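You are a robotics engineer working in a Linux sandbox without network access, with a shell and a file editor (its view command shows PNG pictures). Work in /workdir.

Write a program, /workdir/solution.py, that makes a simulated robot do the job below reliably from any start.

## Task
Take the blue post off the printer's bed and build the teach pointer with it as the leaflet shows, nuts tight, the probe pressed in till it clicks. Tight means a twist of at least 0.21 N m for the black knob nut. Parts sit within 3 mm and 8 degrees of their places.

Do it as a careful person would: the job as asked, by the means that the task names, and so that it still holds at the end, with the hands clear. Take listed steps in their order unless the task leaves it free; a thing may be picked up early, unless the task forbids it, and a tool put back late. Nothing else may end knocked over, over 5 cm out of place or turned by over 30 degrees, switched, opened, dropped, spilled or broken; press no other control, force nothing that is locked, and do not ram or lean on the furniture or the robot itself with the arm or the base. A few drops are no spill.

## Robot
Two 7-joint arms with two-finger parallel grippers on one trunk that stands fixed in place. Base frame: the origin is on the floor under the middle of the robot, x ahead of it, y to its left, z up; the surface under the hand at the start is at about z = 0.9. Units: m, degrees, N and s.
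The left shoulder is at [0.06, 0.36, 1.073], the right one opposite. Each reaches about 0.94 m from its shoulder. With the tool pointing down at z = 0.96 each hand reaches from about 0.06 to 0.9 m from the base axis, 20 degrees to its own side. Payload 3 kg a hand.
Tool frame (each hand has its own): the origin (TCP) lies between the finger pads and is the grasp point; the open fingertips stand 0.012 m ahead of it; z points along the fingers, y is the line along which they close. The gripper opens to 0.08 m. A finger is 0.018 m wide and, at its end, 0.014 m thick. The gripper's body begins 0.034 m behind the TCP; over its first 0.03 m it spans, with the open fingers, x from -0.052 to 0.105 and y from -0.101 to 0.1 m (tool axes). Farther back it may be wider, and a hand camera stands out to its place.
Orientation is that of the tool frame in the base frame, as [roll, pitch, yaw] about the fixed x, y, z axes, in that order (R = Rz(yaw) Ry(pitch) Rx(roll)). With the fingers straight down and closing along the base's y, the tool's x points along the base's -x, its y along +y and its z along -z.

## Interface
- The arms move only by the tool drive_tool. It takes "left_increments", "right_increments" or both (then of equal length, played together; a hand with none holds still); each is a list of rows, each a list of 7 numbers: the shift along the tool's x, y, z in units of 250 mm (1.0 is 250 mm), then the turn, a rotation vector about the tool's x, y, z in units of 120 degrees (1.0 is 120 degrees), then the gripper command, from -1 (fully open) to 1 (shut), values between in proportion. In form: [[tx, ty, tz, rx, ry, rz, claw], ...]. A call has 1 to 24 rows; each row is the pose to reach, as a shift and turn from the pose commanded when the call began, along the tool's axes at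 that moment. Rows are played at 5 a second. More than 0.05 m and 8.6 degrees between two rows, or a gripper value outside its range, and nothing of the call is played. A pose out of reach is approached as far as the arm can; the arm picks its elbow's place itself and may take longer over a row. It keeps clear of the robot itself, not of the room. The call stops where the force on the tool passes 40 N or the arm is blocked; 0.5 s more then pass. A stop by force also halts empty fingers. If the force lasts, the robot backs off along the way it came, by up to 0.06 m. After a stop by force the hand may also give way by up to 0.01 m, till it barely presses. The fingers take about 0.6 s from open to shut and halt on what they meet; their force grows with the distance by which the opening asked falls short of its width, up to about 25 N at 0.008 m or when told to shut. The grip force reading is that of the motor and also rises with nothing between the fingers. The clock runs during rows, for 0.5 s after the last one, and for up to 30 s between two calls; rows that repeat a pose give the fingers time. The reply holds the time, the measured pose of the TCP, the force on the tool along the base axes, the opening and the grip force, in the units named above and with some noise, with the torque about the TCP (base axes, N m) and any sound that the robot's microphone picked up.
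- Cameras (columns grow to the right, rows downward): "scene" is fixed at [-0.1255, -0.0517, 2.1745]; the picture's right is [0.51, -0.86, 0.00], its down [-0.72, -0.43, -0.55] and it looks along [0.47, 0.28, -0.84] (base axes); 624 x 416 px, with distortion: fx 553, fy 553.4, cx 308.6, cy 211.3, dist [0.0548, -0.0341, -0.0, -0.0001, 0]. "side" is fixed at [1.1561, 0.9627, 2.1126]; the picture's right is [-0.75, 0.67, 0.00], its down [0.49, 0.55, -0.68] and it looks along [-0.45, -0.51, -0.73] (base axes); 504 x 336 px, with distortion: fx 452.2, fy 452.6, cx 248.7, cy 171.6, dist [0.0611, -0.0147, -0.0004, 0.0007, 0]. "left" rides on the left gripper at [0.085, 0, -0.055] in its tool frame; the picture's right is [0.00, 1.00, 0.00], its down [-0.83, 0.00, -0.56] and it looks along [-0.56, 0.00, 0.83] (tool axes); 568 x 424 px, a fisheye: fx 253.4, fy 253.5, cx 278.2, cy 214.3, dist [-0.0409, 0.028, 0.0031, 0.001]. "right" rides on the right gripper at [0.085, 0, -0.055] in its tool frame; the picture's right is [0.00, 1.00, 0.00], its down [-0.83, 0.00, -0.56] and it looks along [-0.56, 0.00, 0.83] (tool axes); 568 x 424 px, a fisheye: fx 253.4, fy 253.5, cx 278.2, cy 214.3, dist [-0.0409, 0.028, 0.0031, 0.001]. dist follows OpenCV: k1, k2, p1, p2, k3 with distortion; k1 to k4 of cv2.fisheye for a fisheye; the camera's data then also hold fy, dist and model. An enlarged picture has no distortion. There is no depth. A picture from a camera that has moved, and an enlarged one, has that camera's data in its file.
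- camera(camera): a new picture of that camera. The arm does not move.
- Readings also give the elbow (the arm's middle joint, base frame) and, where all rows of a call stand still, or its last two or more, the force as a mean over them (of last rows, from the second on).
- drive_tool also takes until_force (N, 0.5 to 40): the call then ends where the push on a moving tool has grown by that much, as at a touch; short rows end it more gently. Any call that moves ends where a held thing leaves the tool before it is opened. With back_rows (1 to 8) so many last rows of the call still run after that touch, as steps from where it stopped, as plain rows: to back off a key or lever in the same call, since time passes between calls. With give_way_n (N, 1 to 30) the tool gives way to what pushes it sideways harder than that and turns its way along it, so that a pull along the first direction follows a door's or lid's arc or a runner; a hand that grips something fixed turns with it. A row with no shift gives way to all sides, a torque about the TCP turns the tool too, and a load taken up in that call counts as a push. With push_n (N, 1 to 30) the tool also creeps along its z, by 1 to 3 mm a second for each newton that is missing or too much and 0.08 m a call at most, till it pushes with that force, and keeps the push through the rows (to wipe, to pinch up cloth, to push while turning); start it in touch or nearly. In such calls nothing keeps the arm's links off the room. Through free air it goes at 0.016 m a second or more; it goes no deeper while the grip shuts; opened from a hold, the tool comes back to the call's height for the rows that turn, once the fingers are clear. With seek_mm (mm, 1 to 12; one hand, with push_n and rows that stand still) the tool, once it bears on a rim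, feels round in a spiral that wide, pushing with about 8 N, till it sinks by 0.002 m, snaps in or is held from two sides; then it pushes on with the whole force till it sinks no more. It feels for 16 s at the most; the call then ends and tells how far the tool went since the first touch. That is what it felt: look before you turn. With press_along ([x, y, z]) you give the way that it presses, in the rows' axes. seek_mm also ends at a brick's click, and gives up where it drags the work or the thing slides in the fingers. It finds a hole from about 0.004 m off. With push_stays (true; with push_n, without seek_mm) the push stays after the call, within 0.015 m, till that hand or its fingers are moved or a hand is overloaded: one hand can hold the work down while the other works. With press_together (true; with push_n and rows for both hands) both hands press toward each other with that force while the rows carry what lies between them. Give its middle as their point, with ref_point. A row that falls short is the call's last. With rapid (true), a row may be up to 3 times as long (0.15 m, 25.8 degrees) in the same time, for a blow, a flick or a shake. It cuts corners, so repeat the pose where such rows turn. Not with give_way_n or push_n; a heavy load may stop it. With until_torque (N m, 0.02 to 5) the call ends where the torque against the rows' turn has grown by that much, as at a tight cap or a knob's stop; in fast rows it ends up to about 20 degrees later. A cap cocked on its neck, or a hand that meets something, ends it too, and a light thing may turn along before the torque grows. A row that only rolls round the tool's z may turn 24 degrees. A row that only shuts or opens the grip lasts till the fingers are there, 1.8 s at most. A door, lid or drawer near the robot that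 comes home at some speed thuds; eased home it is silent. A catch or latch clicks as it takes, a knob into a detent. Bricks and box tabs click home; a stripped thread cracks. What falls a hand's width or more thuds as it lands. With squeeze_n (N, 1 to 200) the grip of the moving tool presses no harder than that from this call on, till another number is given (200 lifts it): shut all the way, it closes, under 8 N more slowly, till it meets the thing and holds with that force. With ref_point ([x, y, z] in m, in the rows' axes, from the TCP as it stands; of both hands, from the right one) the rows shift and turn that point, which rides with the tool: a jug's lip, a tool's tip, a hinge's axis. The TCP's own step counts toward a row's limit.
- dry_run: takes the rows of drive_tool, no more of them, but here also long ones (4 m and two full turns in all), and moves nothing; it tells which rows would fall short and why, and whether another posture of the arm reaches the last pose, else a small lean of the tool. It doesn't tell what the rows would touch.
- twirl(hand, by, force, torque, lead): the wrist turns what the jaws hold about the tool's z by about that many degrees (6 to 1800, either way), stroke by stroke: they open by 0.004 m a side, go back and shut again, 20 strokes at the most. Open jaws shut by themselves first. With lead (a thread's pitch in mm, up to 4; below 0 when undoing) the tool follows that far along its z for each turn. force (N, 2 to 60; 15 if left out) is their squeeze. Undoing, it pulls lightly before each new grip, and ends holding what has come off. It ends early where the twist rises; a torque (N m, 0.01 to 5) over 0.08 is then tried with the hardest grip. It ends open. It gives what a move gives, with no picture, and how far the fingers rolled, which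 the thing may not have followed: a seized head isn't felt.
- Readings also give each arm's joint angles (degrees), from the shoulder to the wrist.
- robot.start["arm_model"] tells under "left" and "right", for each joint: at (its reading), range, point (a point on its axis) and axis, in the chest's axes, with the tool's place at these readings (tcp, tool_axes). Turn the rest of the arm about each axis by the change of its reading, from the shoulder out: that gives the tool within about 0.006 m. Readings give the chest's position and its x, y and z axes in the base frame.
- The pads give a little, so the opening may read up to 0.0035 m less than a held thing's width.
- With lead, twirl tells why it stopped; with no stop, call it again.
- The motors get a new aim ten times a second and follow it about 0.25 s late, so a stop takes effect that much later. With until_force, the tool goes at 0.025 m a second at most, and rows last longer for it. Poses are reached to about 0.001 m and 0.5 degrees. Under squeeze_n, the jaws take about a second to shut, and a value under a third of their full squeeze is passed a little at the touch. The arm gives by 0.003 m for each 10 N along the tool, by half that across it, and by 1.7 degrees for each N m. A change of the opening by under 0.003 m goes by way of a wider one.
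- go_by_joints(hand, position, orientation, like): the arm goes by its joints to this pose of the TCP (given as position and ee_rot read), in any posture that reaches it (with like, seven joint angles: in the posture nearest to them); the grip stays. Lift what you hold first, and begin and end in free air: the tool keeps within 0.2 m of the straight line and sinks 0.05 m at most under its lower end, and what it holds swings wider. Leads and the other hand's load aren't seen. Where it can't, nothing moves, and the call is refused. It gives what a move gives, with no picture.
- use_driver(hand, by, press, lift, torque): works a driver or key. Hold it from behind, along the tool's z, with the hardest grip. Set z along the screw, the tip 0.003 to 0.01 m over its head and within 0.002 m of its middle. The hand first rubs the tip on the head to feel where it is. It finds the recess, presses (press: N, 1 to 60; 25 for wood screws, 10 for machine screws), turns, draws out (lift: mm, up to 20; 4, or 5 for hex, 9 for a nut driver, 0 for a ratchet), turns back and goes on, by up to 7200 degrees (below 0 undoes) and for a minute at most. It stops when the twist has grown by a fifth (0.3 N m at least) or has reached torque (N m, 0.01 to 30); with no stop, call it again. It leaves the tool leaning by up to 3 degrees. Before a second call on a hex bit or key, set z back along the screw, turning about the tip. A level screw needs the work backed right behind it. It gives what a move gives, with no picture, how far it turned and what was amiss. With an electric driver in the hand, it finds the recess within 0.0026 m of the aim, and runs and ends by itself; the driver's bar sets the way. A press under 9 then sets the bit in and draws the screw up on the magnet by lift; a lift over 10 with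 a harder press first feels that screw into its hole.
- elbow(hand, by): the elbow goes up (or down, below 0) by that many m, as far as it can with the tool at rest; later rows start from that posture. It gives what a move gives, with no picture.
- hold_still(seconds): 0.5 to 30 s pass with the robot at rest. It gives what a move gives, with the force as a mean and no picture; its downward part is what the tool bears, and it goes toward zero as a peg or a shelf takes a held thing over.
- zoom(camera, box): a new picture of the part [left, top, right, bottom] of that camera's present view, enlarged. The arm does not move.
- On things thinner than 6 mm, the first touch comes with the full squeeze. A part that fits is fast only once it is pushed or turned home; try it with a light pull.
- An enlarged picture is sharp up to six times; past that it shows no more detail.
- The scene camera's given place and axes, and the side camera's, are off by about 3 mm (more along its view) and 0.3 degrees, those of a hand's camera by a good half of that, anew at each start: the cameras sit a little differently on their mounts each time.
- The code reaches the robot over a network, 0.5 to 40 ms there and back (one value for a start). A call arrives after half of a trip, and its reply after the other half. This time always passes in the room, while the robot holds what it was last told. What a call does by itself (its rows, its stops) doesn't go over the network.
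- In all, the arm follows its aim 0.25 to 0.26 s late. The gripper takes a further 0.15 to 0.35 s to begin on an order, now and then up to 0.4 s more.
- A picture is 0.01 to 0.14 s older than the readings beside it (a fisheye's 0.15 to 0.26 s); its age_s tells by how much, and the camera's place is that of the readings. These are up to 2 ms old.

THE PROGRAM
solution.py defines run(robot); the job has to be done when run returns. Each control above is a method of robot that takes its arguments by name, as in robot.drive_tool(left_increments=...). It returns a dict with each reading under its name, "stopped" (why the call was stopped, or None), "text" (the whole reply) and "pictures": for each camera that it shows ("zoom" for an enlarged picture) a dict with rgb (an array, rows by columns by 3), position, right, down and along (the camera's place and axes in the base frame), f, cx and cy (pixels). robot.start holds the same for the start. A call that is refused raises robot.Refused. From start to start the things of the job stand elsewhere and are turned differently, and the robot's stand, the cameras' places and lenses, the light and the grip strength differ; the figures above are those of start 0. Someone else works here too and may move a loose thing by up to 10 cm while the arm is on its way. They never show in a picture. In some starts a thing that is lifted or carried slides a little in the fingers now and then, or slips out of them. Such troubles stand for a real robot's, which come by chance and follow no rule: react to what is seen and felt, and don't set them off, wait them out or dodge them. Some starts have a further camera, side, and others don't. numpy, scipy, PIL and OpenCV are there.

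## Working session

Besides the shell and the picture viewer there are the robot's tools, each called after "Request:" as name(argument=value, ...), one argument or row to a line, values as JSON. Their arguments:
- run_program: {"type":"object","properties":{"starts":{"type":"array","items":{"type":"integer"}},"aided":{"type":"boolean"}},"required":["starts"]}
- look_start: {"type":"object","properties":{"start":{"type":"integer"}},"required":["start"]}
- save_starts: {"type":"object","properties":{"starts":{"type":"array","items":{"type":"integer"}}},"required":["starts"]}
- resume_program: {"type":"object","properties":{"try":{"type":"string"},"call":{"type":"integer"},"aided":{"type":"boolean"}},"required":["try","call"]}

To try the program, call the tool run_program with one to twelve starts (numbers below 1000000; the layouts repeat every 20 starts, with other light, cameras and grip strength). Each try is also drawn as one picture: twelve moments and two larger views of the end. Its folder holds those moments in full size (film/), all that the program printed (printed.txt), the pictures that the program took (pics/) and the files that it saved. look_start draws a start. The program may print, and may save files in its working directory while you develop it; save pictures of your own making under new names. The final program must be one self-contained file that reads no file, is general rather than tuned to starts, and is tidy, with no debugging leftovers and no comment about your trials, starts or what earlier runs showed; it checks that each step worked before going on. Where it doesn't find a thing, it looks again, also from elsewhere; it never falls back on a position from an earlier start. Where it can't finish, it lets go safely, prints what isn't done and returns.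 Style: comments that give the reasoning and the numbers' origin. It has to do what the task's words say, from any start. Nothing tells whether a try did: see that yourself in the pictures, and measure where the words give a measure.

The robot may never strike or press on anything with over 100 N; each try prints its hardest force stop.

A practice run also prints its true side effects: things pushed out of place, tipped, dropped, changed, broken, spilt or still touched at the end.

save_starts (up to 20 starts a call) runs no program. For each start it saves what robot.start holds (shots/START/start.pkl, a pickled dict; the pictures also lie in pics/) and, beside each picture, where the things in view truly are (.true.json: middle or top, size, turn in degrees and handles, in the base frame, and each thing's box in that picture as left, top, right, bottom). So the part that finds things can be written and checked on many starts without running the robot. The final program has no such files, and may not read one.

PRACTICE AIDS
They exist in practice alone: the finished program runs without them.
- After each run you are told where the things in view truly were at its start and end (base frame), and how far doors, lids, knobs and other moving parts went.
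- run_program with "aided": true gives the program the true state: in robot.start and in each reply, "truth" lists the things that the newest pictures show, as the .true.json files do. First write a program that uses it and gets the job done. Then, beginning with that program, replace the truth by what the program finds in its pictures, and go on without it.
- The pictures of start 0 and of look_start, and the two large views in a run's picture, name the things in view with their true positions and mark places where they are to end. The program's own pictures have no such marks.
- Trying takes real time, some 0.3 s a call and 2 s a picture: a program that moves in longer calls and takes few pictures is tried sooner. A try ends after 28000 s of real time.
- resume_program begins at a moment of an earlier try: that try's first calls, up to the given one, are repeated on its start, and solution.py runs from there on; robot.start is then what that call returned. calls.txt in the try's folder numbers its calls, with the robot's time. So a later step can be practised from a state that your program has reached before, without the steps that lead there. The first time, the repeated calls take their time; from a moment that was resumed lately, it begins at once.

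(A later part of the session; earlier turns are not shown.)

Request:
run_program(
  starts=[100,101,102,103,104,105,106,109,110,113,114,119],
)

```text
start 100: the program ran to its end; ended at 1440 s after 756 calls; force stops 0; side effects: none; picture: runs/040_start100/film.png
truly, at the start (base frame, m): blue printed part middle [0.719, 0.168, 1.058], turned 127.0 degrees; pin adapter middle [0.3, 0.32, 0.915], turned -70.0 degrees; clamp yoke middle [0.385, 0.29, 0.919], turned -90.0 degrees; grip collar middle [0.401, -0.015, 0.93], turned -117.0 degrees; nose cap middle [0.314, 0.24, 0.923], turned 18.0 degrees; tip guard middle [0.263, 0.039, 0.927], turned 73.0 degrees; black knob nut middle [0.423, -0.146, 0.909], turned -101.0 degrees; black knob nut middle [0.221, 0.256, 0.911], turned 71.0 degrees; steel probe middle [0.38, -0.075, 0.93], turned -90.0 degrees; print key middle [0.604, -0.107, 1.061], slid to -0.0 (shut 0.0, open 0.003); stop key middle [0.604, -0.144, 1.061], slid to -0.0 (shut 0.0, open 0.003); heat key middle [0.604, -0.107, 1.03], slid to -0.0 (shut 0.0, open 0.003); head cable chain middle [0.71, 0.209, 1.22], slid to 0.0 (shut 0.0, open 0.055); feed key middle [0.604, -0.144, 1.03], slid to -0.0 (shut 0.0, open 0.003); bed key middle [0.604, -0.107, 0.999], slid to -0.0 (shut 0.0, open 0.003); home key middle [0.604, -0.144, 0.999], slid to -0.0 (shut 0.0, open 0.003)
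truly, at the end (base frame, m): blue printed part middle [0.352, 0.129, 1.011], turned -90.0 degrees; pin adapter middle [0.351, 0.13, 0.941], turned -90.0 degrees; clamp yoke middle [0.351, 0.129, 0.977], turned -90.0 degrees; grip collar middle [0.352, 0.129, 1.008], turned -132.0 degrees; nose cap middle [0.352, 0.129, 1.075], turned -12.0 degrees; tip guard middle [0.352, 0.128, 1.118], turned 103.0 degrees; black knob nut middle [0.351, 0.072, 0.992], turned -80.0 degrees; black knob nut middle [0.352, 0.188, 0.992], turned -154.0 degrees; steel probe middle [0.352, 0.129, 1.111], turned -45.0 degrees; pointer leaflet middle [0.349, 0.622, 1.033], turned -90.0 degrees
truly, parts that move: print key slides from 0 (shut) to 3 (open) mm: -0 at the start, -0 to -0 on the way, -0 at the end; stop key slides from 0 (shut) to 3 (open) mm: -0 at the start, -0 to -0 on the way, -0 at the end; heat key slides from 0 (shut) to 3 (open) mm: -0 at the start, -0 to -0 on the way, -0 at the end; head cable chain slides from 0 (shut) to 55 (open) mm: 0 at the start, 0 to 0 on the way, 0 at the end; feed key slides from 0 (shut) to 3 (open) mm: -0 at the start, -0 to -0 on the way, -0 at the end; bed key slides from 0 (shut) to 3 (open) mm: -0 at the start, -0 to -0 on the way, -0 at the end; home key slides from 0 (shut) to 3 (open) mm: -0 at the start, -0 to -0 on the way, -0 at the end; printer gantry slides from 0 (shut) to 168 (open) mm: 0.1 at the start, 0.1 to 0.1 on the way, 0.1 at the end
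Trouble: the right arm refused: it found no way there; nothing moved
A nut is tightened to 0.26 N m.
A nut is tightened to 0.26 N m.
The teach pointer is built.

start 101: the program ran to its end; ended at 1451 s after 767 calls; force stops 0; side effects: none; picture: runs/040_start101/film.png
truly, at the start (base frame, m): blue printed part middle [0.717, 0.008, 1.058], turned 12.0 degrees; pin adapter middle [0.3, 0.17, 0.915], turned -70.0 degrees; clamp yoke middle [0.385, 0.14, 0.919], turned -90.0 degrees; grip collar middle [0.404, -0.144, 0.93], turned -43.0 degrees; nose cap middle [0.295, 0.09, 0.923], turned -90.0 degrees; tip guard middle [0.277, -0.161, 0.927], turned -60.0 degrees; black knob nut middle [0.254, -0.252, 0.913], turned -140.0 degrees; black knob nut middle [0.418, -0.345, 0.909], turned -6.0 degrees; steel probe middle [0.38, -0.225, 0.93], turned -90.0 degrees; stop key middle [0.6, -0.294, 1.061], slid to -0.0 (shut 0.0, open 0.003); head cable chain middle [0.707, 0.058, 1.22], slid to 0.0 (shut 0.0, open 0.055); print key middle [0.6, -0.257, 1.061], slid to -0.0 (shut 0.0, open 0.003); feed key middle [0.6, -0.294, 1.03], slid to -0.0 (shut 0.0, open 0.003); heat key middle [0.6, -0.257, 1.03], slid to -0.0 (shut 0.0, open 0.003); home key middle [0.6, -0.294, 0.999], slid to -0.0 (shut 0.0, open 0.003); bed key middle [0.6, -0.257, 0.999], slid to -0.0 (shut 0.0, open 0.003)
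truly, at the end (base frame, m): blue printed part middle [0.35, -0.02, 1.011], turned -89.0 degrees; pin adapter middle [0.35, -0.02, 0.941], turned -89.0 degrees; clamp yoke middle [0.35, -0.02, 0.977], turned 90.0 degrees; grip collar middle [0.35, -0.02, 1.008], turned -13.0 degrees; nose cap middle [0.35, -0.02, 1.075], turned -119.0 degrees; tip guard middle [0.351, -0.02, 1.118], turned -14.0 degrees; black knob nut middle [0.35, -0.078, 0.992], turned 89.0 degrees; black knob nut middle [0.349, 0.038, 0.992], turned 57.0 degrees; steel probe middle [0.351, -0.02, 1.111], turned -120.0 degrees; pointer leaflet middle [0.328, 0.513, 1.033], turned -89.0 degrees; bed adhesive spray trigger middle [0.52, 0.719, 1.08], turned to -0.0 degrees (shut 0.0, open 20.0); bed adhesive spray middle [0.53, 0.69, 1.012], turned -70.0 degrees
truly, parts that move: stop key slides from 0 (shut) to 3 (open) mm: -0 at the start, -0 to -0 on the way, -0 at the end; head cable chain slides from 0 (shut) to 55 (open) mm: 0 at the start, 0 to 0 on the way, 0 at the end; print key slides from 0 (shut) to 3 (open) mm: -0 at the start, -0 to -0 on the way, -0 at the end; feed key slides from 0 (shut) to 3 (open) mm: -0 at the start, -0 to -0 on the way, -0 at the end; heat key slides from 0 (shut) to 3 (open) mm: -0 at the start, -0 to -0 on the way, -0 at the end; home key slides from 0 (shut) to 3 (open) mm: -0 at the start, -0 to -0 on the way, -0 at the end; bed key slides from 0 (shut) to 3 (open) mm: -0 at the start, -0 to -0 on the way, -0 at the end; printer gantry slides from 0 (shut) to 168 (open) mm: 0 at the start, 0 to 0.1 on the way, 0.1 at the end
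Trouble: the right hand is hemmed in at [0.67 0.01 1.12]
Trouble: the right hand is hemmed in at [0.67 0.01 1.12]
Trouble: the yoke slipped out of the fingers
A nut is tightened to 0.28 N m.
Trouble: the left arm did not get to [ 0.25 -0.22  0.96]: None
Trouble: the left arm did not get to [ 0.25 -0.22  0.96]: None
A nut is tightened to 0.28 N m.
The teach pointer is built.

start 102: the program ran to its end; ended at 743 s after 418 calls; force stops 0; side effects: none; picture: runs/040_start102/film.png
truly, at the start (base frame, m): blue printed part middle [0.785, -0.051, 1.058], turned 54.0 degrees; pin adapter middle [0.35, 0.12, 0.915], turned -70.0 degrees; clamp yoke middle [0.435, 0.09, 0.919], turned -90.0 degrees; grip collar middle [0.364, -0.219, 0.93], turned -118.0 degrees; nose cap middle [0.345, 0.04, 0.923], turned -90.0 degrees; tip guard middle [0.507, -0.265, 0.923], turned 125.0 degrees; black knob nut middle [0.514, -0.184, 0.909], turned 178.0 degrees; black knob nut middle [0.504, -0.135, 0.909], turned -138.0 degrees; steel probe middle [0.43, -0.275, 0.93], turned -90.0 degrees; print key middle [0.668, -0.324, 1.061], slid to -0.0 (shut 0.0, open 0.003); stop key middle [0.668, -0.361, 1.061], slid to -0.0 (shut 0.0, open 0.003); heat key middle [0.668, -0.324, 1.03], slid to -0.0 (shut 0.0, open 0.003); feed key middle [0.668, -0.361, 1.03], slid to -0.0 (shut 0.0, open 0.003); bed key middle [0.668, -0.324, 0.999], slid to -0.0 (shut 0.0, open 0.003); home key middle [0.668, -0.361, 0.999], slid to -0.0 (shut 0.0, open 0.003); printer power switch middle [0.666, -0.324, 0.967], turned to 14.0 degrees (shut -14.0, open 14.0)
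truly, at the end (base frame, m): blue printed part middle [0.4, -0.07, 1.011], turned -90.0 degrees; pin adapter middle [0.4, -0.07, 0.941], turned -90.0 degrees; clamp yoke middle [0.456, -0.27, 0.927], turned -85.0 degrees; grip collar middle [0.364, -0.219, 0.93], turned -118.0 degrees; nose cap middle [0.345, 0.04, 0.923], turned -90.0 degrees; tip guard middle [0.507, -0.265, 0.923], turned 125.0 degrees; black knob nut middle [0.514, -0.184, 0.909], turned 178.0 degrees; black knob nut middle [0.504, -0.135, 0.909], turned -138.0 degrees; steel probe middle [0.427, -0.276, 0.93], turned -90.0 degrees; pointer leaflet middle [0.382, 0.424, 1.033], turned -90.0 degrees; bed adhesive spray trigger middle [0.57, 0.669, 1.08], turned to -0.0 degrees (shut 0.0, open 20.0)
truly, parts that move: print key slides from 0 (shut) to 3 (open) mm: -0 at the start, -0 to -0 on the way, -0 at the end; stop key slides from 0 (shut) to 3 (open) mm: -0 at the start, -0 to -0 on the way, -0 at the end; heat key slides from 0 (shut) to 3 (open) mm: -0 at the start, -0 to -0 on the way, -0 at the end; feed key slides from 0 (shut) to 3 (open) mm: -0 at the start, -0 to -0 on the way, -0 at the end; bed key slides from 0 (shut) to 3 (open) mm: -0 at the start, -0 to -0 on the way, -0 at the end; home key slides from 0 (shut) to 3 (open) mm: -0 at the start, -0 to -0 on the way, -0 at the end; printer power switch turns from -14 (shut) to 14 (open) degrees: 14 at the start, 14 to 14 on the way, 14 at the end; head cable chain slides from 0 (shut) to 55 (open) mm: 0 at the start, 0 to 0 on the way, 0 at the end
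Trouble: the yoke slipped out of the fingers
Trouble: the yoke cannot be gripped where it is
Trouble: the yoke cannot be gripped where it is
Trouble: the yoke cannot be gripped where it is
Trouble: the yoke cannot be gripped where it is
Trouble: the yoke cannot be gripped where it is
Trouble: the yoke cannot be gripped where it is
Trouble: the yoke cannot be gripped where it is
Not done: the yoke is not built in; the knob nut is not built in; the knob nut is not built in; the collar is not built in; the cap is not built in; the probe is not built in; the guard is not built in

start 103: the program ran to its end; ended at 1284 s after 696 calls; force stops 1, the hardest at 40 N; side effects: none; picture: runs/040_start103/film.png
truly, at the start (base frame, m): blue printed part middle [0.698, 0.121, 1.058], turned 91.0 degrees; pin adapter middle [0.3, 0.293, 0.915], turned 53.0 degrees; clamp yoke middle [0.385, 0.24, 0.919], turned -90.0 degrees; grip collar middle [0.379, -0.213, 0.926], turned 52.0 degrees; nose cap middle [0.307, 0.199, 0.923], turned 21.0 degrees; tip guard middle [0.408, -0.092, 0.927], turned -63.0 degrees; black knob nut middle [0.222, -0.045, 0.911], turned -102.0 degrees; black knob nut middle [0.272, 0.082, 0.913], turned 164.0 degrees; steel probe middle [0.38, -0.125, 0.93], turned -90.0 degrees; print key middle [0.604, -0.157, 1.061], slid to -0.0 (shut 0.0, open 0.003); stop key middle [0.604, -0.193, 1.061], slid to -0.0 (shut 0.0, open 0.003); head cable chain middle [0.71, 0.159, 1.22], slid to 0.0 (shut 0.0, open 0.055); heat key middle [0.604, -0.157, 1.03], slid to -0.0 (shut 0.0, open 0.003); feed key middle [0.604, -0.193, 1.03], slid to -0.0 (shut 0.0, open 0.003); bed key middle [0.604, -0.157, 0.999], slid to -0.0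 (shut 0.0, open 0.003); home key middle [0.604, -0.193, 0.999], slid to -0.0 (shut 0.0, open 0.003)
truly, at the end (base frame, m): blue printed part middle [0.351, 0.082, 1.011], turned -90.0 degrees; pin adapter middle [0.35, 0.082, 0.941], turned -91.0 degrees; clamp yoke middle [0.35, 0.082, 0.977], turned 89.0 degrees; grip collar middle [0.351, 0.082, 1.008], turned -54.0 degrees; nose cap middle [0.351, 0.082, 1.075], turned -24.0 degrees; tip guard middle [0.351, 0.082, 1.118], turned -78.0 degrees; black knob nut middle [0.351, 0.14, 0.992], turned -23.0 degrees; black knob nut middle [0.35, 0.024, 0.992], turned 158.0 degrees; steel probe middle [0.351, 0.082, 1.111], turned -106.0 degrees; pointer leaflet middle [0.328, 0.608, 1.033], turned -87.0 degrees; bed adhesive spray trigger middle [0.52, 0.819, 1.08], turned to -0.0 degrees (shut 0.0, open 20.0)
truly, parts that move: print key slides from 0 (shut) to 3 (open) mm: -0 at the start, -0 to -0 on the way, -0 at the end; stop key slides from 0 (shut) to 3 (open) mm: -0 at the start, -0 to -0 on the way, -0 at the end; head cable chain slides from 0 (shut) to 55 (open) mm: 0 at the start, 0 to 0 on the way, 0 at the end; heat key slides from 0 (shut) to 3 (open) mm: -0 at the start, -0 to -0 on the way, -0 at the end; feed key slides from 0 (shut) to 3 (open) mm: -0 at the start, -0 to -0 on the way, -0 at the end; bed key slides from 0 (shut) to 3 (open) mm: -0 at the start, -0 to -0 on the way, -0 at the end; home key slides from 0 (shut) to 3 (open) mm: -0 at the start, -0 to -0 on the way, -0 at the end; printer gantry slides from 0 (shut) to 168 (open) mm: 0.1 at the start, 0.1 to 0.1 on the way, 0.1 at the end
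Trouble: the yoke slipped out of the fingers
A nut is tightened to 0.31 N m.
A nut is tightened to 0.26 N m.
Trouble: the cap is not where it was
The teach pointer is built.

start 104: the program ran to its end; ended at 1131 s after 615 calls; force stops 0; side effects: none; picture: runs/040_start104/film.png
truly, at the start (base frame, m): blue printed part middle [0.848, 0.067, 1.058], turned 113.0 degrees; pin adapter middle [0.5, 0.22, 0.915], turned -70.0 degrees; clamp yoke middle [0.585, 0.19, 0.919], turned -90.0 degrees; grip collar middle [0.614, -0.286, 0.926], turned 23.0 degrees; nose cap middle [0.665, 0.231, 0.919], turned -56.0 degrees; tip guard middle [0.661, -0.086, 0.923], turned -178.0 degrees; black knob nut middle [0.535, -0.142, 0.913], turned 68.0 degrees; black knob nut middle [0.649, 0.03, 0.911], turned 139.0 degrees; steel probe middle [0.58, -0.175, 0.93], turned -90.0 degrees; print key middle [0.795, -0.212, 1.061], slid to -0.0 (shut 0.0, open 0.003); stop key middle [0.796, -0.249, 1.061], slid to -0.0 (shut 0.0, open 0.003); heat key middle [0.795, -0.212, 1.03], slid to -0.0 (shut 0.0, open 0.003); feed key middle [0.796, -0.249, 1.03], slid to -0.0 (shut 0.0, open 0.003); bed key middle [0.795, -0.212, 0.999], slid to -0.0 (shut 0.0, open 0.003); home key middle [0.796, -0.249, 0.999], slid to -0.0 (shut 0.0, open 0.003); printer power switch middle [0.794, -0.212, 0.967], turned to 14.0 degrees (shut -14.0, open 14.0)
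truly, at the end (base frame, m): blue printed part middle [0.552, 0.03, 1.011], turned 27.0 degrees; pin adapter middle [0.552, 0.03, 0.941], turned -93.0 degrees; clamp yoke middle [0.553, 0.03, 0.977], turned -93.0 degrees; grip collar middle [0.553, 0.029, 1.008], turned 49.0 degrees; nose cap middle [0.552, 0.03, 1.075], turned -73.0 degrees; tip guard middle [0.552, 0.03, 1.118], turned 147.0 degrees; black knob nut middle [0.555, 0.088, 0.992], turned 175.0 degrees; black knob nut middle [0.549, -0.028, 0.992], turned 56.0 degrees; steel probe middle [0.552, 0.03, 1.111], turned -47.0 degrees; pointer leaflet middle [0.539, 0.561, 1.033], turned -93.0 degrees
truly, parts that move: print key slides from 0 (shut) to 3 (open) mm: -0 at the start, -0 to -0 on the way, -0 at the end; stop key slides from 0 (shut) to 3 (open) mm: -0 at the start, -0 to -0 on the way, -0 at the end; heat key slides from 0 (shut) to 3 (open) mm: -0 at the start, -0 to -0 on the way, -0 at the end; feed key slides from 0 (shut) to 3 (open) mm: -0 at the start, -0 to -0 on the way, -0 at the end; bed key slides from 0 (shut) to 3 (open) mm: -0 at the start, -0 to -0 on the way, -0 at the end; home key slides from 0 (shut) to 3 (open) mm: -0 at the start, -0 to -0 on the way, -0 at the end; printer power switch turns from -14 (shut) to 14 (open) degrees: 14 at the start, 14 to 14 on the way, 14 at the end; head cable chain slides from 0 (shut) to 55 (open) mm: 0 at the start, 0 to 0 on the way, 0 at the end
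A nut is tightened to 0.27 N m.
A nut is tightened to 0.26 N m.
The teach pointer is built.

start 105: the program ran to its end; ended at 1364 s after 848 calls; force stops 0; side effects: none; picture: runs/040_start105/film.png
truly, at the start (base frame, m): blue printed part middle [0.822, -0.008, 1.058], turned -37.0 degrees; pin adapter middle [0.424, 0.183, 0.915], turned 61.0 degrees; clamp yoke middle [0.535, 0.14, 0.919], turned -90.0 degrees; grip collar middle [0.53, -0.155, 0.93], turned -90.0 degrees; nose cap middle [0.425, 0.103, 0.923], turned -70.0 degrees; tip guard middle [0.405, -0.029, 0.927], turned 73.0 degrees; black knob nut middle [0.554, -0.335, 0.909], turned 143.0 degrees; black knob nut middle [0.612, -0.166, 0.909], turned -90.0 degrees; steel probe middle [0.53, -0.225, 0.93], turned -90.0 degrees; stop key middle [0.735, -0.294, 1.061], slid to -0.0 (shut 0.0, open 0.003); print key middle [0.736, -0.257, 1.061], slid to -0.0 (shut 0.0, open 0.003); feed key middle [0.735, -0.294, 1.03], slid to -0.0 (shut 0.0, open 0.003); heat key middle [0.736, -0.257, 1.03], slid to -0.0 (shut 0.0, open 0.003); home key middle [0.735, -0.294, 0.999], slid to -0.0 (shut 0.0, open 0.003); bed key middle [0.736, -0.257, 0.999], slid to -0.0 (shut 0.0, open 0.003); printer power switch middle [0.734, -0.257, 0.967], turned to 14.0 degrees (shut -14.0, open 14.0)
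truly, at the end (base frame, m): blue printed part middle [0.503, -0.021, 1.011], turned -94.0 degrees; pin adapter middle [0.503, -0.021, 0.941], turned -94.0 degrees; clamp yoke middle [0.503, -0.021, 0.977], turned -94.0 degrees; grip collar middle [0.503, -0.021, 1.008], turned -93.0 degrees; nose cap middle [0.502, -0.021, 1.075], turned -89.0 degrees; tip guard middle [0.502, -0.021, 1.118], turned 54.0 degrees; black knob nut middle [0.499, -0.078, 0.992], turned 137.0 degrees; black knob nut middle [0.507, 0.037, 0.992], turned 5.0 degrees; steel probe middle [0.502, -0.021, 1.111], turned -49.0 degrees; pointer leaflet middle [0.478, 0.499, 1.033], turned -92.0 degrees
truly, parts that move: stop key slides from 0 (shut) to 3 (open) mm: -0 at the start, -0 to -0 on the way, -0 at the end; print key slides from 0 (shut) to 3 (open) mm: -0 at the start, -0 to -0 on the way, -0 at the end; feed key slides from 0 (shut) to 3 (open) mm: -0 at the start, -0 to -0 on the way, -0 at the end; heat key slides from 0 (shut) to 3 (open) mm: -0 at the start, -0 to -0 on the way, -0 at the end; home key slides from 0 (shut) to 3 (open) mm: -0 at the start, -0 to -0 on the way, -0 at the end; bed key slides from 0 (shut) to 3 (open) mm: -0 at the start, -0 to -0 on the way, -0 at the end; printer power switch turns from -14 (shut) to 14 (open) degrees: 14 at the start, 14 to 14 on the way, 14 at the end; head cable chain slides from 0 (shut) to 55 (open) mm: 0 at the start, 0 to 0 on the way, 0 at the end
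A nut is tightened to 0.25 N m.
A nut is tightened to 0.25 N m.
The teach pointer is built.

start 106: the program ran to its end; ended at 1141 s after 641 calls; force stops 0; side effects: none; picture: runs/040_start106/film.png
truly, at the start (base frame, m): blue printed part middle [0.833, 0.064, 1.058], turned 143.0 degrees; pin adapter middle [0.387, 0.241, 0.915], turned -36.0 degrees; clamp yoke middle [0.485, 0.19, 0.919], turned -90.0 degrees; grip collar middle [0.42, -0.087, 0.93], turned 172.0 degrees; nose cap middle [0.57, 0.069, 0.919], turned -145.0 degrees; tip guard middle [0.522, -0.24, 0.923], turned -54.0 degrees; black knob nut middle [0.371, 0.082, 0.913], turned 110.0 degrees; black knob nut middle [0.416, -0.287, 0.909], turned 68.0 degrees; steel probe middle [0.48, -0.175, 0.93], turned -90.0 degrees; print key middle [0.704, -0.207, 1.061], slid to -0.0 (shut 0.0, open 0.003); stop key middle [0.704, -0.244, 1.061], slid to -0.0 (shut 0.0, open 0.003); printed test cube middle [0.635, 0.31, 0.91], turned 21.0 degrees; heat key middle [0.704, -0.207, 1.03], slid to -0.0 (shut 0.0, open 0.003); printed gear middle [0.6, 0.4, 0.908], turned -90.0 degrees; feed key middle [0.704, -0.244, 1.03], slid to -0.0 (shut 0.0, open 0.003); laptop lid middle [0.777, 0.461, 1.026], turned to 128.1 degrees (shut 0.0, open 135.0)
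truly, at the end (base frame, m): blue printed part middle [0.447, 0.03, 1.011], turned 29.0 degrees; pin adapter middle [0.447, 0.03, 0.941], turned -91.0 degrees; clamp yoke middle [0.448, 0.03, 0.977], turned -91.0 degrees; grip collar middle [0.447, 0.03, 1.008], turned -158.0 degrees; nose cap middle [0.447, 0.029, 1.075], turned -161.0 degrees; tip guard middle [0.447, 0.029, 1.118], turned -10.0 degrees; black knob nut middle [0.447, -0.028, 0.992], turned -171.0 degrees; black knob nut middle [0.448, 0.088, 0.992], turned -6.0 degrees; steel probe middle [0.447, 0.029, 1.111], turned -46.0 degrees; pointer leaflet middle [0.422, 0.559, 1.033], turned -90.0 degrees
truly, parts that move: print key slides from 0 (shut) to 3 (open) mm: -0 at the start, -0 to -0 on the way, -0 at the end; stop key slides from 0 (shut) to 3 (open) mm: -0 at the start, -0 to -0 on the way, -0 at the end; heat key slides from 0 (shut) to 3 (open) mm: -0 at the start, -0 to -0 on the way, -0 at the end; feed key slides from 0 (shut) to 3 (open) mm: -0 at the start, -0 to -0 on the way, -0 at the end; laptop lid turns from 0 (shut) to 135 (open) degrees: 128.1 at the start, 128.1 to 128.1 on the way, 128.1 at the end; head cable chain slides from 0 (shut) to 55 (open) mm: 0 at the start, 0 to 0 on the way, 0 at the end; bed key slides from 0 (shut) to 3 (open) mm: -0 at the start, -0 to -0 on the way, -0 at the end; print bed slides from 0 (shut) to 170 (open) mm: 170 at the start, 170 to 170 on the way, 170 at the end
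A nut is tightened to 0.26 N m.
A nut is tightened to 0.29 N m.
The teach pointer is built.

start 109: the program ran to its end; ended at 1108 s after 615 calls; force stops 0; side effects: none; picture: runs/040_start109/film.png
truly, at the start (base frame, m): blue printed part middle [0.696, -0.013, 1.058], turned -90.0 degrees; pin adapter middle [0.319, -0.152, 0.915], turned -17.0 degrees; clamp yoke middle [0.385, 0.14, 0.919], turned -90.0 degrees; grip collar middle [0.409, -0.154, 0.93], turned -117.0 degrees; nose cap middle [0.464, 0.202, 0.919], turned 71.0 degrees; tip guard middle [0.424, -0.291, 0.923], turned -147.0 degrees; black knob nut middle [0.302, -0.293, 0.91], turned 116.0 degrees; black knob nut middle [0.407, -0.35, 0.909], turned 163.0 degrees; steel probe middle [0.38, -0.225, 0.93], turned -90.0 degrees; stop key middle [0.604, -0.293, 1.061], slid to -0.0 (shut 0.0, open 0.003); print key middle [0.604, -0.257, 1.061], slid to -0.0 (shut 0.0, open 0.003); feed key middle [0.604, -0.293, 1.03], slid to -0.0 (shut 0.0, open 0.003); heat key middle [0.604, -0.257, 1.03], slid to -0.0 (shut 0.0, open 0.003); home key middle [0.604, -0.293, 0.999], slid to -0.0 (shut 0.0, open 0.003); bed key middle [0.604, -0.257, 0.999], slid to -0.0 (shut 0.0, open 0.003); filament printer middle [0.755, -0.048, 1.181], turned -90.0 degrees
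truly, at the end (base frame, m): blue printed part middle [0.349, -0.018, 1.011], turned 30.0 degrees; pin adapter middle [0.349, -0.018, 0.941], turned -90.0 degrees; clamp yoke middle [0.349, -0.019, 0.977], turned 90.0 degrees; grip collar middle [0.349, -0.019, 1.008], turned -87.0 degrees; nose cap middle [0.348, -0.018, 1.075], turned 116.0 degrees; tip guard middle [0.348, -0.018, 1.118], turned -177.0 degrees; black knob nut middle [0.349, -0.076, 0.992], turned -49.0 degrees; black knob nut middle [0.348, 0.04, 0.992], turned 160.0 degrees; steel probe middle [0.348, -0.018, 1.111], turned -75.0 degrees; pointer leaflet middle [0.331, 0.518, 1.033], turned -90.0 degrees; bed adhesive spray trigger middle [0.52, 0.719, 1.08], turned to -0.0 degrees (shut 0.0, open 20.0); bed adhesive spray middle [0.53, 0.69, 1.012], turned -70.0 degrees
truly, parts that move: stop key slides from 0 (shut) to 3 (open) mm: -0 at the start, -0 to -0 on the way, -0 at the end; print key slides from 0 (shut) to 3 (open) mm: -0 at the start, -0 to -0 on the way, -0 at the end; feed key slides from 0 (shut) to 3 (open) mm: -0 at the start, -0 to -0 on the way, -0 at the end; heat key slides from 0 (shut) to 3 (open) mm: -0 at the start, -0 to -0 on the way, -0 at the end; home key slides from 0 (shut) to 3 (open) mm: -0 at the start, -0 to -0 on the way, -0 at the end; bed key slides from 0 (shut) to 3 (open) mm: -0 at the start, -0 to -0 on the way, -0 at the end; head cable chain slides from 0 (shut) to 55 (open) mm: 0 at the start, 0 to 0 on the way, 0 at the end; printer gantry slides from 0 (shut) to 168 (open) mm: 0 at the start, 0 to 0 on the way, 0 at the end
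A nut is tightened to 0.26 N m.
A nut is tightened to 0.27 N m.
The teach pointer is built.

start 110: the program ran to its end; ended at 1189 s after 646 calls; force stops 0; side effects: none; picture: runs/040_start110/film.png
truly, at the start (base frame, m): blue printed part middle [0.72, 0.048, 1.058], turned 43.0 degrees; pin adapter middle [0.35, 0.22, 0.915], turned -70.0 degrees; clamp yoke middle [0.435, 0.19, 0.919], turned -90.0 degrees; grip collar middle [0.403, -0.29, 0.926], turned 16.0 degrees; nose cap middle [0.345, 0.14, 0.923], turned -90.0 degrees; tip guard middle [0.264, -0.128, 0.923], turned 178.0 degrees; black knob nut middle [0.508, -0.129, 0.909], turned -170.0 degrees; black knob nut middle [0.392, -0.142, 0.913], turned 45.0 degrees; steel probe middle [0.43, -0.175, 0.93], turned -90.0 degrees; print key middle [0.672, -0.233, 1.061], slid to -0.0 (shut 0.0, open 0.003); stop key middle [0.672, -0.27, 1.061], slid to -0.0 (shut 0.0, open 0.003); heat key middle [0.672, -0.233, 1.03], slid to -0.0 (shut 0.0, open 0.003); feed key middle [0.672, -0.27, 1.03], slid to -0.0 (shut 0.0, open 0.003); bed key middle [0.672, -0.233, 0.999], slid to -0.0 (shut 0.0, open 0.003); home key middle [0.672, -0.27, 0.999], slid to -0.0 (shut 0.0, open 0.003); loaded blue spool middle [0.822, -0.097, 1.43], turned 1.0 degrees
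truly, at the end (base frame, m): blue printed part middle [0.401, 0.033, 1.011], turned -87.0 degrees; pin adapter middle [0.401, 0.033, 0.941], turned -87.0 degrees; clamp yoke middle [0.401, 0.034, 0.977], turned 92.0 degrees; grip collar middle [0.401, 0.033, 1.008], turned 79.0 degrees; nose cap middle [0.401, 0.033, 1.075], turned -72.0 degrees; tip guard middle [0.4, 0.033, 1.118], turned -164.0 degrees; black knob nut middle [0.404, -0.025, 0.992], turned -59.0 degrees; black knob nut middle [0.398, 0.091, 0.992], turned -146.0 degrees; steel probe middle [0.401, 0.033, 1.111], turned -57.0 degrees; pointer leaflet middle [0.386, 0.55, 1.033], turned -89.0 degrees; bed adhesive spray trigger middle [0.57, 0.769, 1.08], turned to -0.0 degrees (shut 0.0, open 20.0)
truly, parts that move: print key slides from 0 (shut) to 3 (open) mm: -0 at the start, -0 to -0 on the way, -0 at the end; stop key slides from 0 (shut) to 3 (open) mm: -0 at the start, -0 to -0 on the way, -0 at the end; heat key slides from 0 (shut) to 3 (open) mm: -0 at the start, -0 to -0 on the way, -0 at the end; feed key slides from 0 (shut) to 3 (open) mm: -0 at the start, -0 to -0 on the way, -0 at the end; bed key slides from 0 (shut) to 3 (open) mm: -0 at the start, -0 to -0 on the way, -0 at the end; home key slides from 0 (shut) to 3 (open) mm: -0 at the start, -0 to -0 on the way, -0 at the end; head cable chain slides from 0 (shut) to 55 (open) mm: 0 at the start, 0 to 0 on the way, 0 at the end; printer gantry slides from 0 (shut) to 168 (open) mm: 0 at the start, 0 to 0.1 on the way, 0.1 at the end
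Trouble: the yoke slipped out of the fingers
A nut is tightened to 0.28 N m.
A nut is tightened to 0.31 N m.
The teach pointer is built.

start 113: the program ran to its end; ended at 1189 s after 627 calls; force stops 0; side effects: none; picture: runs/040_start113/film.png
truly, at the start (base frame, m): blue printed part middle [0.808, -0.053, 1.058], turned 39.0 degrees; pin adapter middle [0.431, 0.206, 0.915], turned 92.0 degrees; clamp yoke middle [0.535, 0.14, 0.919], turned -90.0 degrees; grip collar middle [0.475, -0.316, 0.926], turned 3.0 degrees; nose cap middle [0.62, 0.008, 0.919], turned -138.0 degrees; tip guard middle [0.576, -0.184, 0.927], turned -97.0 degrees; black knob nut middle [0.567, -0.138, 0.913], turned 68.0 degrees; black knob nut middle [0.406, -0.186, 0.913], turned 178.0 degrees; steel probe middle [0.53, -0.225, 0.93], turned -90.0 degrees; print key middle [0.744, -0.258, 1.061], slid to -0.0 (shut 0.0, open 0.003); stop key middle [0.743, -0.294, 1.061], slid to -0.0 (shut 0.0, open 0.003); head cable chain middle [0.854, 0.056, 1.22], slid to 0.0 (shut 0.0, open 0.055); heat key middle [0.744, -0.258, 1.03], slid to -0.0 (shut 0.0, open 0.003); printed test cube middle [0.685, 0.26, 0.91], turned 21.0 degrees; feed key middle [0.743, -0.294, 1.03], slid to -0.0 (shut 0.0, open 0.003); printed gear middle [0.65, 0.35, 0.908], turned -90.0 degrees
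truly, at the end (base frame, m): blue printed part middle [0.503, -0.013, 1.011], turned 28.0 degrees; pin adapter middle [0.503, -0.012, 0.941], turned -93.0 degrees; clamp yoke middle [0.503, -0.012, 0.977], turned -93.0 degrees; grip collar middle [0.503, -0.013, 1.008], turned 65.0 degrees; nose cap middle [0.503, -0.013, 1.075], turned -171.0 degrees; tip guard middle [0.503, -0.013, 1.118], turned -100.0 degrees; black knob nut middle [0.506, 0.045, 0.992], turned -115.0 degrees; black knob nut middle [0.501, -0.07, 0.992], turned 67.0 degrees; steel probe middle [0.503, -0.013, 1.111], turned -77.0 degrees; pointer leaflet middle [0.467, 0.525, 1.033], turned -91.0 degrees
truly, parts that move: print key slides from 0 (shut) to 3 (open) mm: -0 at the start, -0 to -0 on the way, -0 at the end; stop key slides from 0 (shut) to 3 (open) mm: -0 at the start, -0 to -0 on the way, -0 at the end; head cable chain slides from 0 (shut) to 55 (open) mm: 0 at the start, 0 to 0 on the way, 0 at the end; heat key slides from 0 (shut) to 3 (open) mm: -0 at the start, -0 to -0 on the way, -0 at the end; feed key slides from 0 (shut) to 3 (open) mm: -0 at the start, -0 to -0 on the way, -0 at the end; laptop lid turns from 0 (shut) to 135 (open) degrees: 128.1 at the start, 128.1 to 128.1 on the way, 128.1 at the end; printer gantry slides from 0 (shut) to 168 (open) mm: 0 at the start, 0 to 0.1 on the way, 0.1 at the end; bed key slides from 0 (shut) to 3 (open) mm: -0 at the start, -0 to -0 on the way, -0 at the end
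A nut is tightened to 0.00 N m.
Trouble: the nut has not got tight
A nut is tightened to 0.30 N m.
A nut is tightened to 0.29 N m.
The teach pointer is built.

start 114: the program ran to its end; ended at 1114 s after 618 calls; force stops 0; side effects: none; picture: runs/040_start114/film.png
truly, at the start (base frame, m): blue printed part middle [0.799, 0.013, 1.058], turned 11.0 degrees; pin adapter middle [0.387, 0.242, 0.915], turned 102.0 degrees; clamp yoke middle [0.485, 0.19, 0.919], turned -90.0 degrees; grip collar middle [0.48, -0.105, 0.93], turned -90.0 degrees; nose cap middle [0.369, 0.089, 0.923], turned 89.0 degrees; tip guard middle [0.372, -0.013, 0.927], turned 159.0 degrees; black knob nut middle [0.428, -0.198, 0.913], turned -49.0 degrees; black knob nut middle [0.33, -0.172, 0.911], turned 69.0 degrees; steel probe middle [0.48, -0.175, 0.93], turned -90.0 degrees; stop key middle [0.704, -0.244, 1.061], slid to -0.0 (shut 0.0, open 0.003); print key middle [0.704, -0.207, 1.061], slid to -0.0 (shut 0.0, open 0.003); head cable chain middle [0.81, 0.109, 1.22], slid to 0.0 (shut 0.0, open 0.055); feed key middle [0.704, -0.244, 1.03], slid to -0.0 (shut 0.0, open 0.003); heat key middle [0.704, -0.207, 1.03], slid to -0.0 (shut 0.0, open 0.003); home key middle [0.704, -0.244, 0.999], slid to -0.0 (shut 0.0, open 0.003); bed key middle [0.704, -0.207, 0.999], slid to -0.0 (shut 0.0, open 0.003)
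truly, at the end (base frame, m): blue printed part middle [0.449, 0.03, 1.011], turned 150.0 degrees; pin adapter middle [0.449, 0.03, 0.941], turned -90.0 degrees; clamp yoke middle [0.448, 0.031, 0.977], turned -90.0 degrees; grip collar middle [0.449, 0.03, 1.008], turned -62.0 degrees; nose cap middle [0.448, 0.03, 1.075], turned 75.0 degrees; tip guard middle [0.448, 0.031, 1.118], turned 143.0 degrees; black knob nut middle [0.449, -0.028, 0.992], turned -64.0 degrees; black knob nut middle [0.449, 0.088, 0.992], turned 92.0 degrees; steel probe middle [0.449, 0.031, 1.111], turned -60.0 degrees; pointer leaflet middle [0.441, 0.53, 1.033], turned -87.0 degrees
truly, parts that move: stop key slides from 0 (shut) to 3 (open) mm: -0 at the start, -0 to -0 on the way, -0 at the end; print key slides from 0 (shut) to 3 (open) mm: -0 at the start, -0 to -0 on the way, -0 at the end; head cable chain slides from 0 (shut) to 55 (open) mm: 0 at the start, 0 to 0 on the way, 0 at the end; feed key slides from 0 (shut) to 3 (open) mm: -0 at the start, -0 to -0 on the way, -0 at the end; heat key slides from 0 (shut) to 3 (open) mm: -0 at the start, -0 to -0 on the way, -0 at the end; home key slides from 0 (shut) to 3 (open) mm: -0 at the start, -0 to -0 on the way, -0 at the end; bed key slides from 0 (shut) to 3 (open) mm: -0 at the start, -0 to -0 on the way, -0 at the end; printer gantry slides from 0 (shut) to 168 (open) mm: 0.1 at the start, 0.1 to 0.1 on the way, 0.1 at the end
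A nut is tightened to 0.28 N m.
A nut is tightened to 0.27 N m.
The teach pointer is built.

start 119: the program ran to its end; ended at 2086 s after 839 calls; force stops 0; side effects: none; picture: runs/040_start119/film.png
truly, at the start (base frame, m): blue printed part middle [0.862, -0.007, 1.058], turned 130.0 degrees; pin adapter middle [0.5, 0.22, 0.915], turned -70.0 degrees; clamp yoke middle [0.585, 0.19, 0.919], turned -90.0 degrees; grip collar middle [0.58, -0.105, 0.93], turned -90.0 degrees; nose cap middle [0.495, 0.14, 0.923], turned -90.0 degrees; tip guard middle [0.467, 0.034, 0.927], turned 10.0 degrees; black knob nut middle [0.423, 0.101, 0.911], turned -116.0 degrees; black knob nut middle [0.577, -0.245, 0.909], turned 150.0 degrees; steel probe middle [0.58, -0.175, 0.93], turned -90.0 degrees; print key middle [0.804, -0.207, 1.061], slid to -0.0 (shut 0.0, open 0.003); stop key middle [0.804, -0.244, 1.061], slid to -0.0 (shut 0.0, open 0.003); printed test cube middle [0.735, 0.31, 0.91], turned 21.0 degrees; heat key middle [0.804, -0.207, 1.03], slid to -0.0 (shut 0.0, open 0.003); hex key middle [0.7, 0.14, 0.902], turned -78.0 degrees; pointer leaflet middle [0.533, 0.545, 1.033], turned -85.0 degrees; printed gear middle [0.7, 0.4, 0.908], turned -90.0 degrees
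truly, at the end (base frame, m): blue printed part middle [0.496, -0.164, 0.973], turned -98.0 degrees; pin adapter middle [0.551, 0.031, 0.941], turned -90.0 degrees; clamp yoke middle [0.585, 0.19, 0.919], turned -90.0 degrees; grip collar middle [0.58, -0.105, 0.93], turned -90.0 degrees; nose cap middle [0.495, 0.14, 0.923], turned -90.0 degrees; tip guard middle [0.467, 0.034, 0.927], turned 10.0 degrees; black knob nut middle [0.423, 0.101, 0.911], turned -116.0 degrees; black knob nut middle [0.577, -0.245, 0.909], turned 150.0 degrees; steel probe middle [0.58, -0.175, 0.93], turned -90.0 degrees; pointer leaflet middle [0.533, 0.545, 1.033], turned -85.0 degrees
truly, parts that move: print key slides from 0 (shut) to 3 (open) mm: -0 at the start, -0 to -0 on the way, -0 at the end; stop key slides from 0 (shut) to 3 (open) mm: -0 at the start, -0 to -0 on the way, -0 at the end; heat key slides from 0 (shut) to 3 (open) mm: -0 at the start, -0 to -0 on the way, -0 at the end; head cable chain slides from 0 (shut) to 55 (open) mm: 0 at the start, 0 to 0 on the way, 0 at the end; print bed slides from 0 (shut) to 170 (open) mm: 170 at the start, 170 to 170 on the way, 170 at the end; laptop lid turns from 0 (shut) to 135 (open) degrees: 128.1 at the start, 128.1 to 128.1 on the way, 128.1 at the end; feed key slides from 0 (shut) to 3 (open) mm: -0 at the start, -0 to -0 on the way, -0 at the end; home key slides from 0 (shut) to 3 (open) mm: -0 at the start, -0 to -0 on the way, -0 at the end
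Trouble: the blue post does not go on
Trouble: the blue post does not go on
Trouble: the blue post does not go on
Trouble: the blue post does not go on
Trouble: the blue post does not go on
Trouble: the blue post does not go on
Trouble: the blue post does not go on
Trouble: the blue post does not go on
Not done: the blue post is not built in; the yoke is not built in; the knob nut is not built in; the knob nut is not built in; the collar is not built in; the cap is not built in; the probe is not built in; the guard is not built in
```

```bash
cd /workdir; ls; ls runs | tail -20; wc -l src/*.py; cat dev/lg.sh; cat dev/dbg.py
```

```text
dev
old
pics
runs
shots
solution.py
src
start0
035_start6
035_start7
035_start8
035_start9
036_start12
037_start12
038_start12
039_start12
040_start100
040_start101
040_start102
040_start103
040_start104
040_start105
040_start106
040_start109
040_start110
040_start113
040_start114
040_start119
   287 src/10_geom.py
    90 src/20_parts.py
   233 src/30_vision.py
    81 src/35_kin.py
   150 src/40_arm.py
   318 src/50_room.py
    47 src/55_crew.py
   183 src/60_plan.py
   385 src/70_find.py
   376 src/80_job.py
  2150 total
#!/bin/sh
# condensed log: lg.sh run from to
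sed -E 's/^\[[0-9]+ (c[0-9]+) (v[0-9]+) t[0-9]+\]/\1\2/; s/ q\[.*\]//; s/  +/ /g; s/\[ /[/g; s/(\.[0-9]{2})[0-9]/\1/g; s/the commanded pose is now the measured one//; s/np\.float64//g; s/knob nut/nut/' /workdir/runs/$1/log.txt | grep -v "${4:- stroke False}" | sed -n "${2:-1},${3:-999}p" | cut -c1-150


# ---- development aids
import pickle, time
np.set_printoptions(precision=2, suppress=True, linewidth=220)
DBG = dict(n=0, robot=None, clock=0, calls=0, b=None, t0=time.time(), truth=[])
LOG = open('log.txt', 'w')
_print = print
def fmt(x):
    b = DBG['b']
    if isinstance(x, Pose):
        o = b.stand.p if b and b.stand and x is not b.stand and np.linalg.norm(x.p) > .3 else 0
        return '(%.1f %.1f %.1f y%.1f t%.1f)' % (*((x.p - o) * 1000), x.yaw, x.tilt)
    if isinstance(x, Way):
        t = x.stops[:2][-1][0]
        return '%s c%.1f (%.0f %.0f %.0f) yaw%.0f lean%.0f q%s' % (x.arm.side[0], x.cost, *((t.p - b.stand.p) * 1000), wrap(heading(t.R[:, 1]) - 90), -np.degrees(np.arctan2(t.R[2, 0], -t.R[2, 2])), np.degrees(x.posture).round().astype(int).tolist())
    if isinstance(x, (float, np.floating)): return '%.3f' % x
    return str(x).replace('\n', '|')
def log(*a):
    LOG.write('[%d c%d v%d t%.0f] ' % (time.time() - DBG['t0'], DBG['calls'], DBG['n'], DBG['clock']) + ' '.join(map(fmt, a)) + '\n'); LOG.flush()
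def print(*a):
    log('PRINT', *a); _print(*a)
_vinit = View.__init__
def vinit(self, picture, arm):
    _vinit(self, picture, arm); DBG['n'] += 1; b = DBG['b']
    P = lambda p: p and (p.p, p.R)
    pickle.dump(dict(picture=picture, tool=P(self.tool), opening=self.opening, mount=P(arm.mount), side=arm.side, poses=[], truth=DBG['truth'],
                     bench=[P(x) for x in (b.tray, b.stand, b.leaflet, b.bed)], parts=[P(p.pose) for p in b.parts], held=P(arm.held) if arm.load else None,
                     load=b.parts.index(arm.load) if arm.load else None), open('v%03d.pkl' % DBG['n'], 'wb'))
View.__init__ = vinit
LIMIT = 6000
class Spy:
    def __init__(s, robot): s.robot, s.start, s.Refused = robot, robot.start, robot.Refused
    def __getattr__(s, n):
        f = getattr(s.robot, n)
        def g(**k):
            if time.time() - DBG['t0'] > LIMIT: raise RuntimeError('out of real time')
            r = f(**k); DBG['calls'] += 1; DBG['clock'] = r.get('clock', DBG['clock']); DBG['truth'] = r.get('truth', [])
            extra = [x for x in r['text'].split('\n') if 'heard' in x]
            if extra or (r['stopped'] and 'as was asked' not in r['stopped'] and 'amount asked' not in r['stopped']): log('  !', n, r['stopped'], extra, r.get('heard'))
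            return r
        return g
_binit = Bench.__init__
def binit(self, arms): _binit(self, arms); DBG['b'] = self
Bench.__init__ = binit
_run = run
def run(robot):
    try: _run(Spy(robot))
    except Exception:
        import traceback; log(traceback.format_exc()); _print(traceback.format_exc()[-600:])
    log('END')
```

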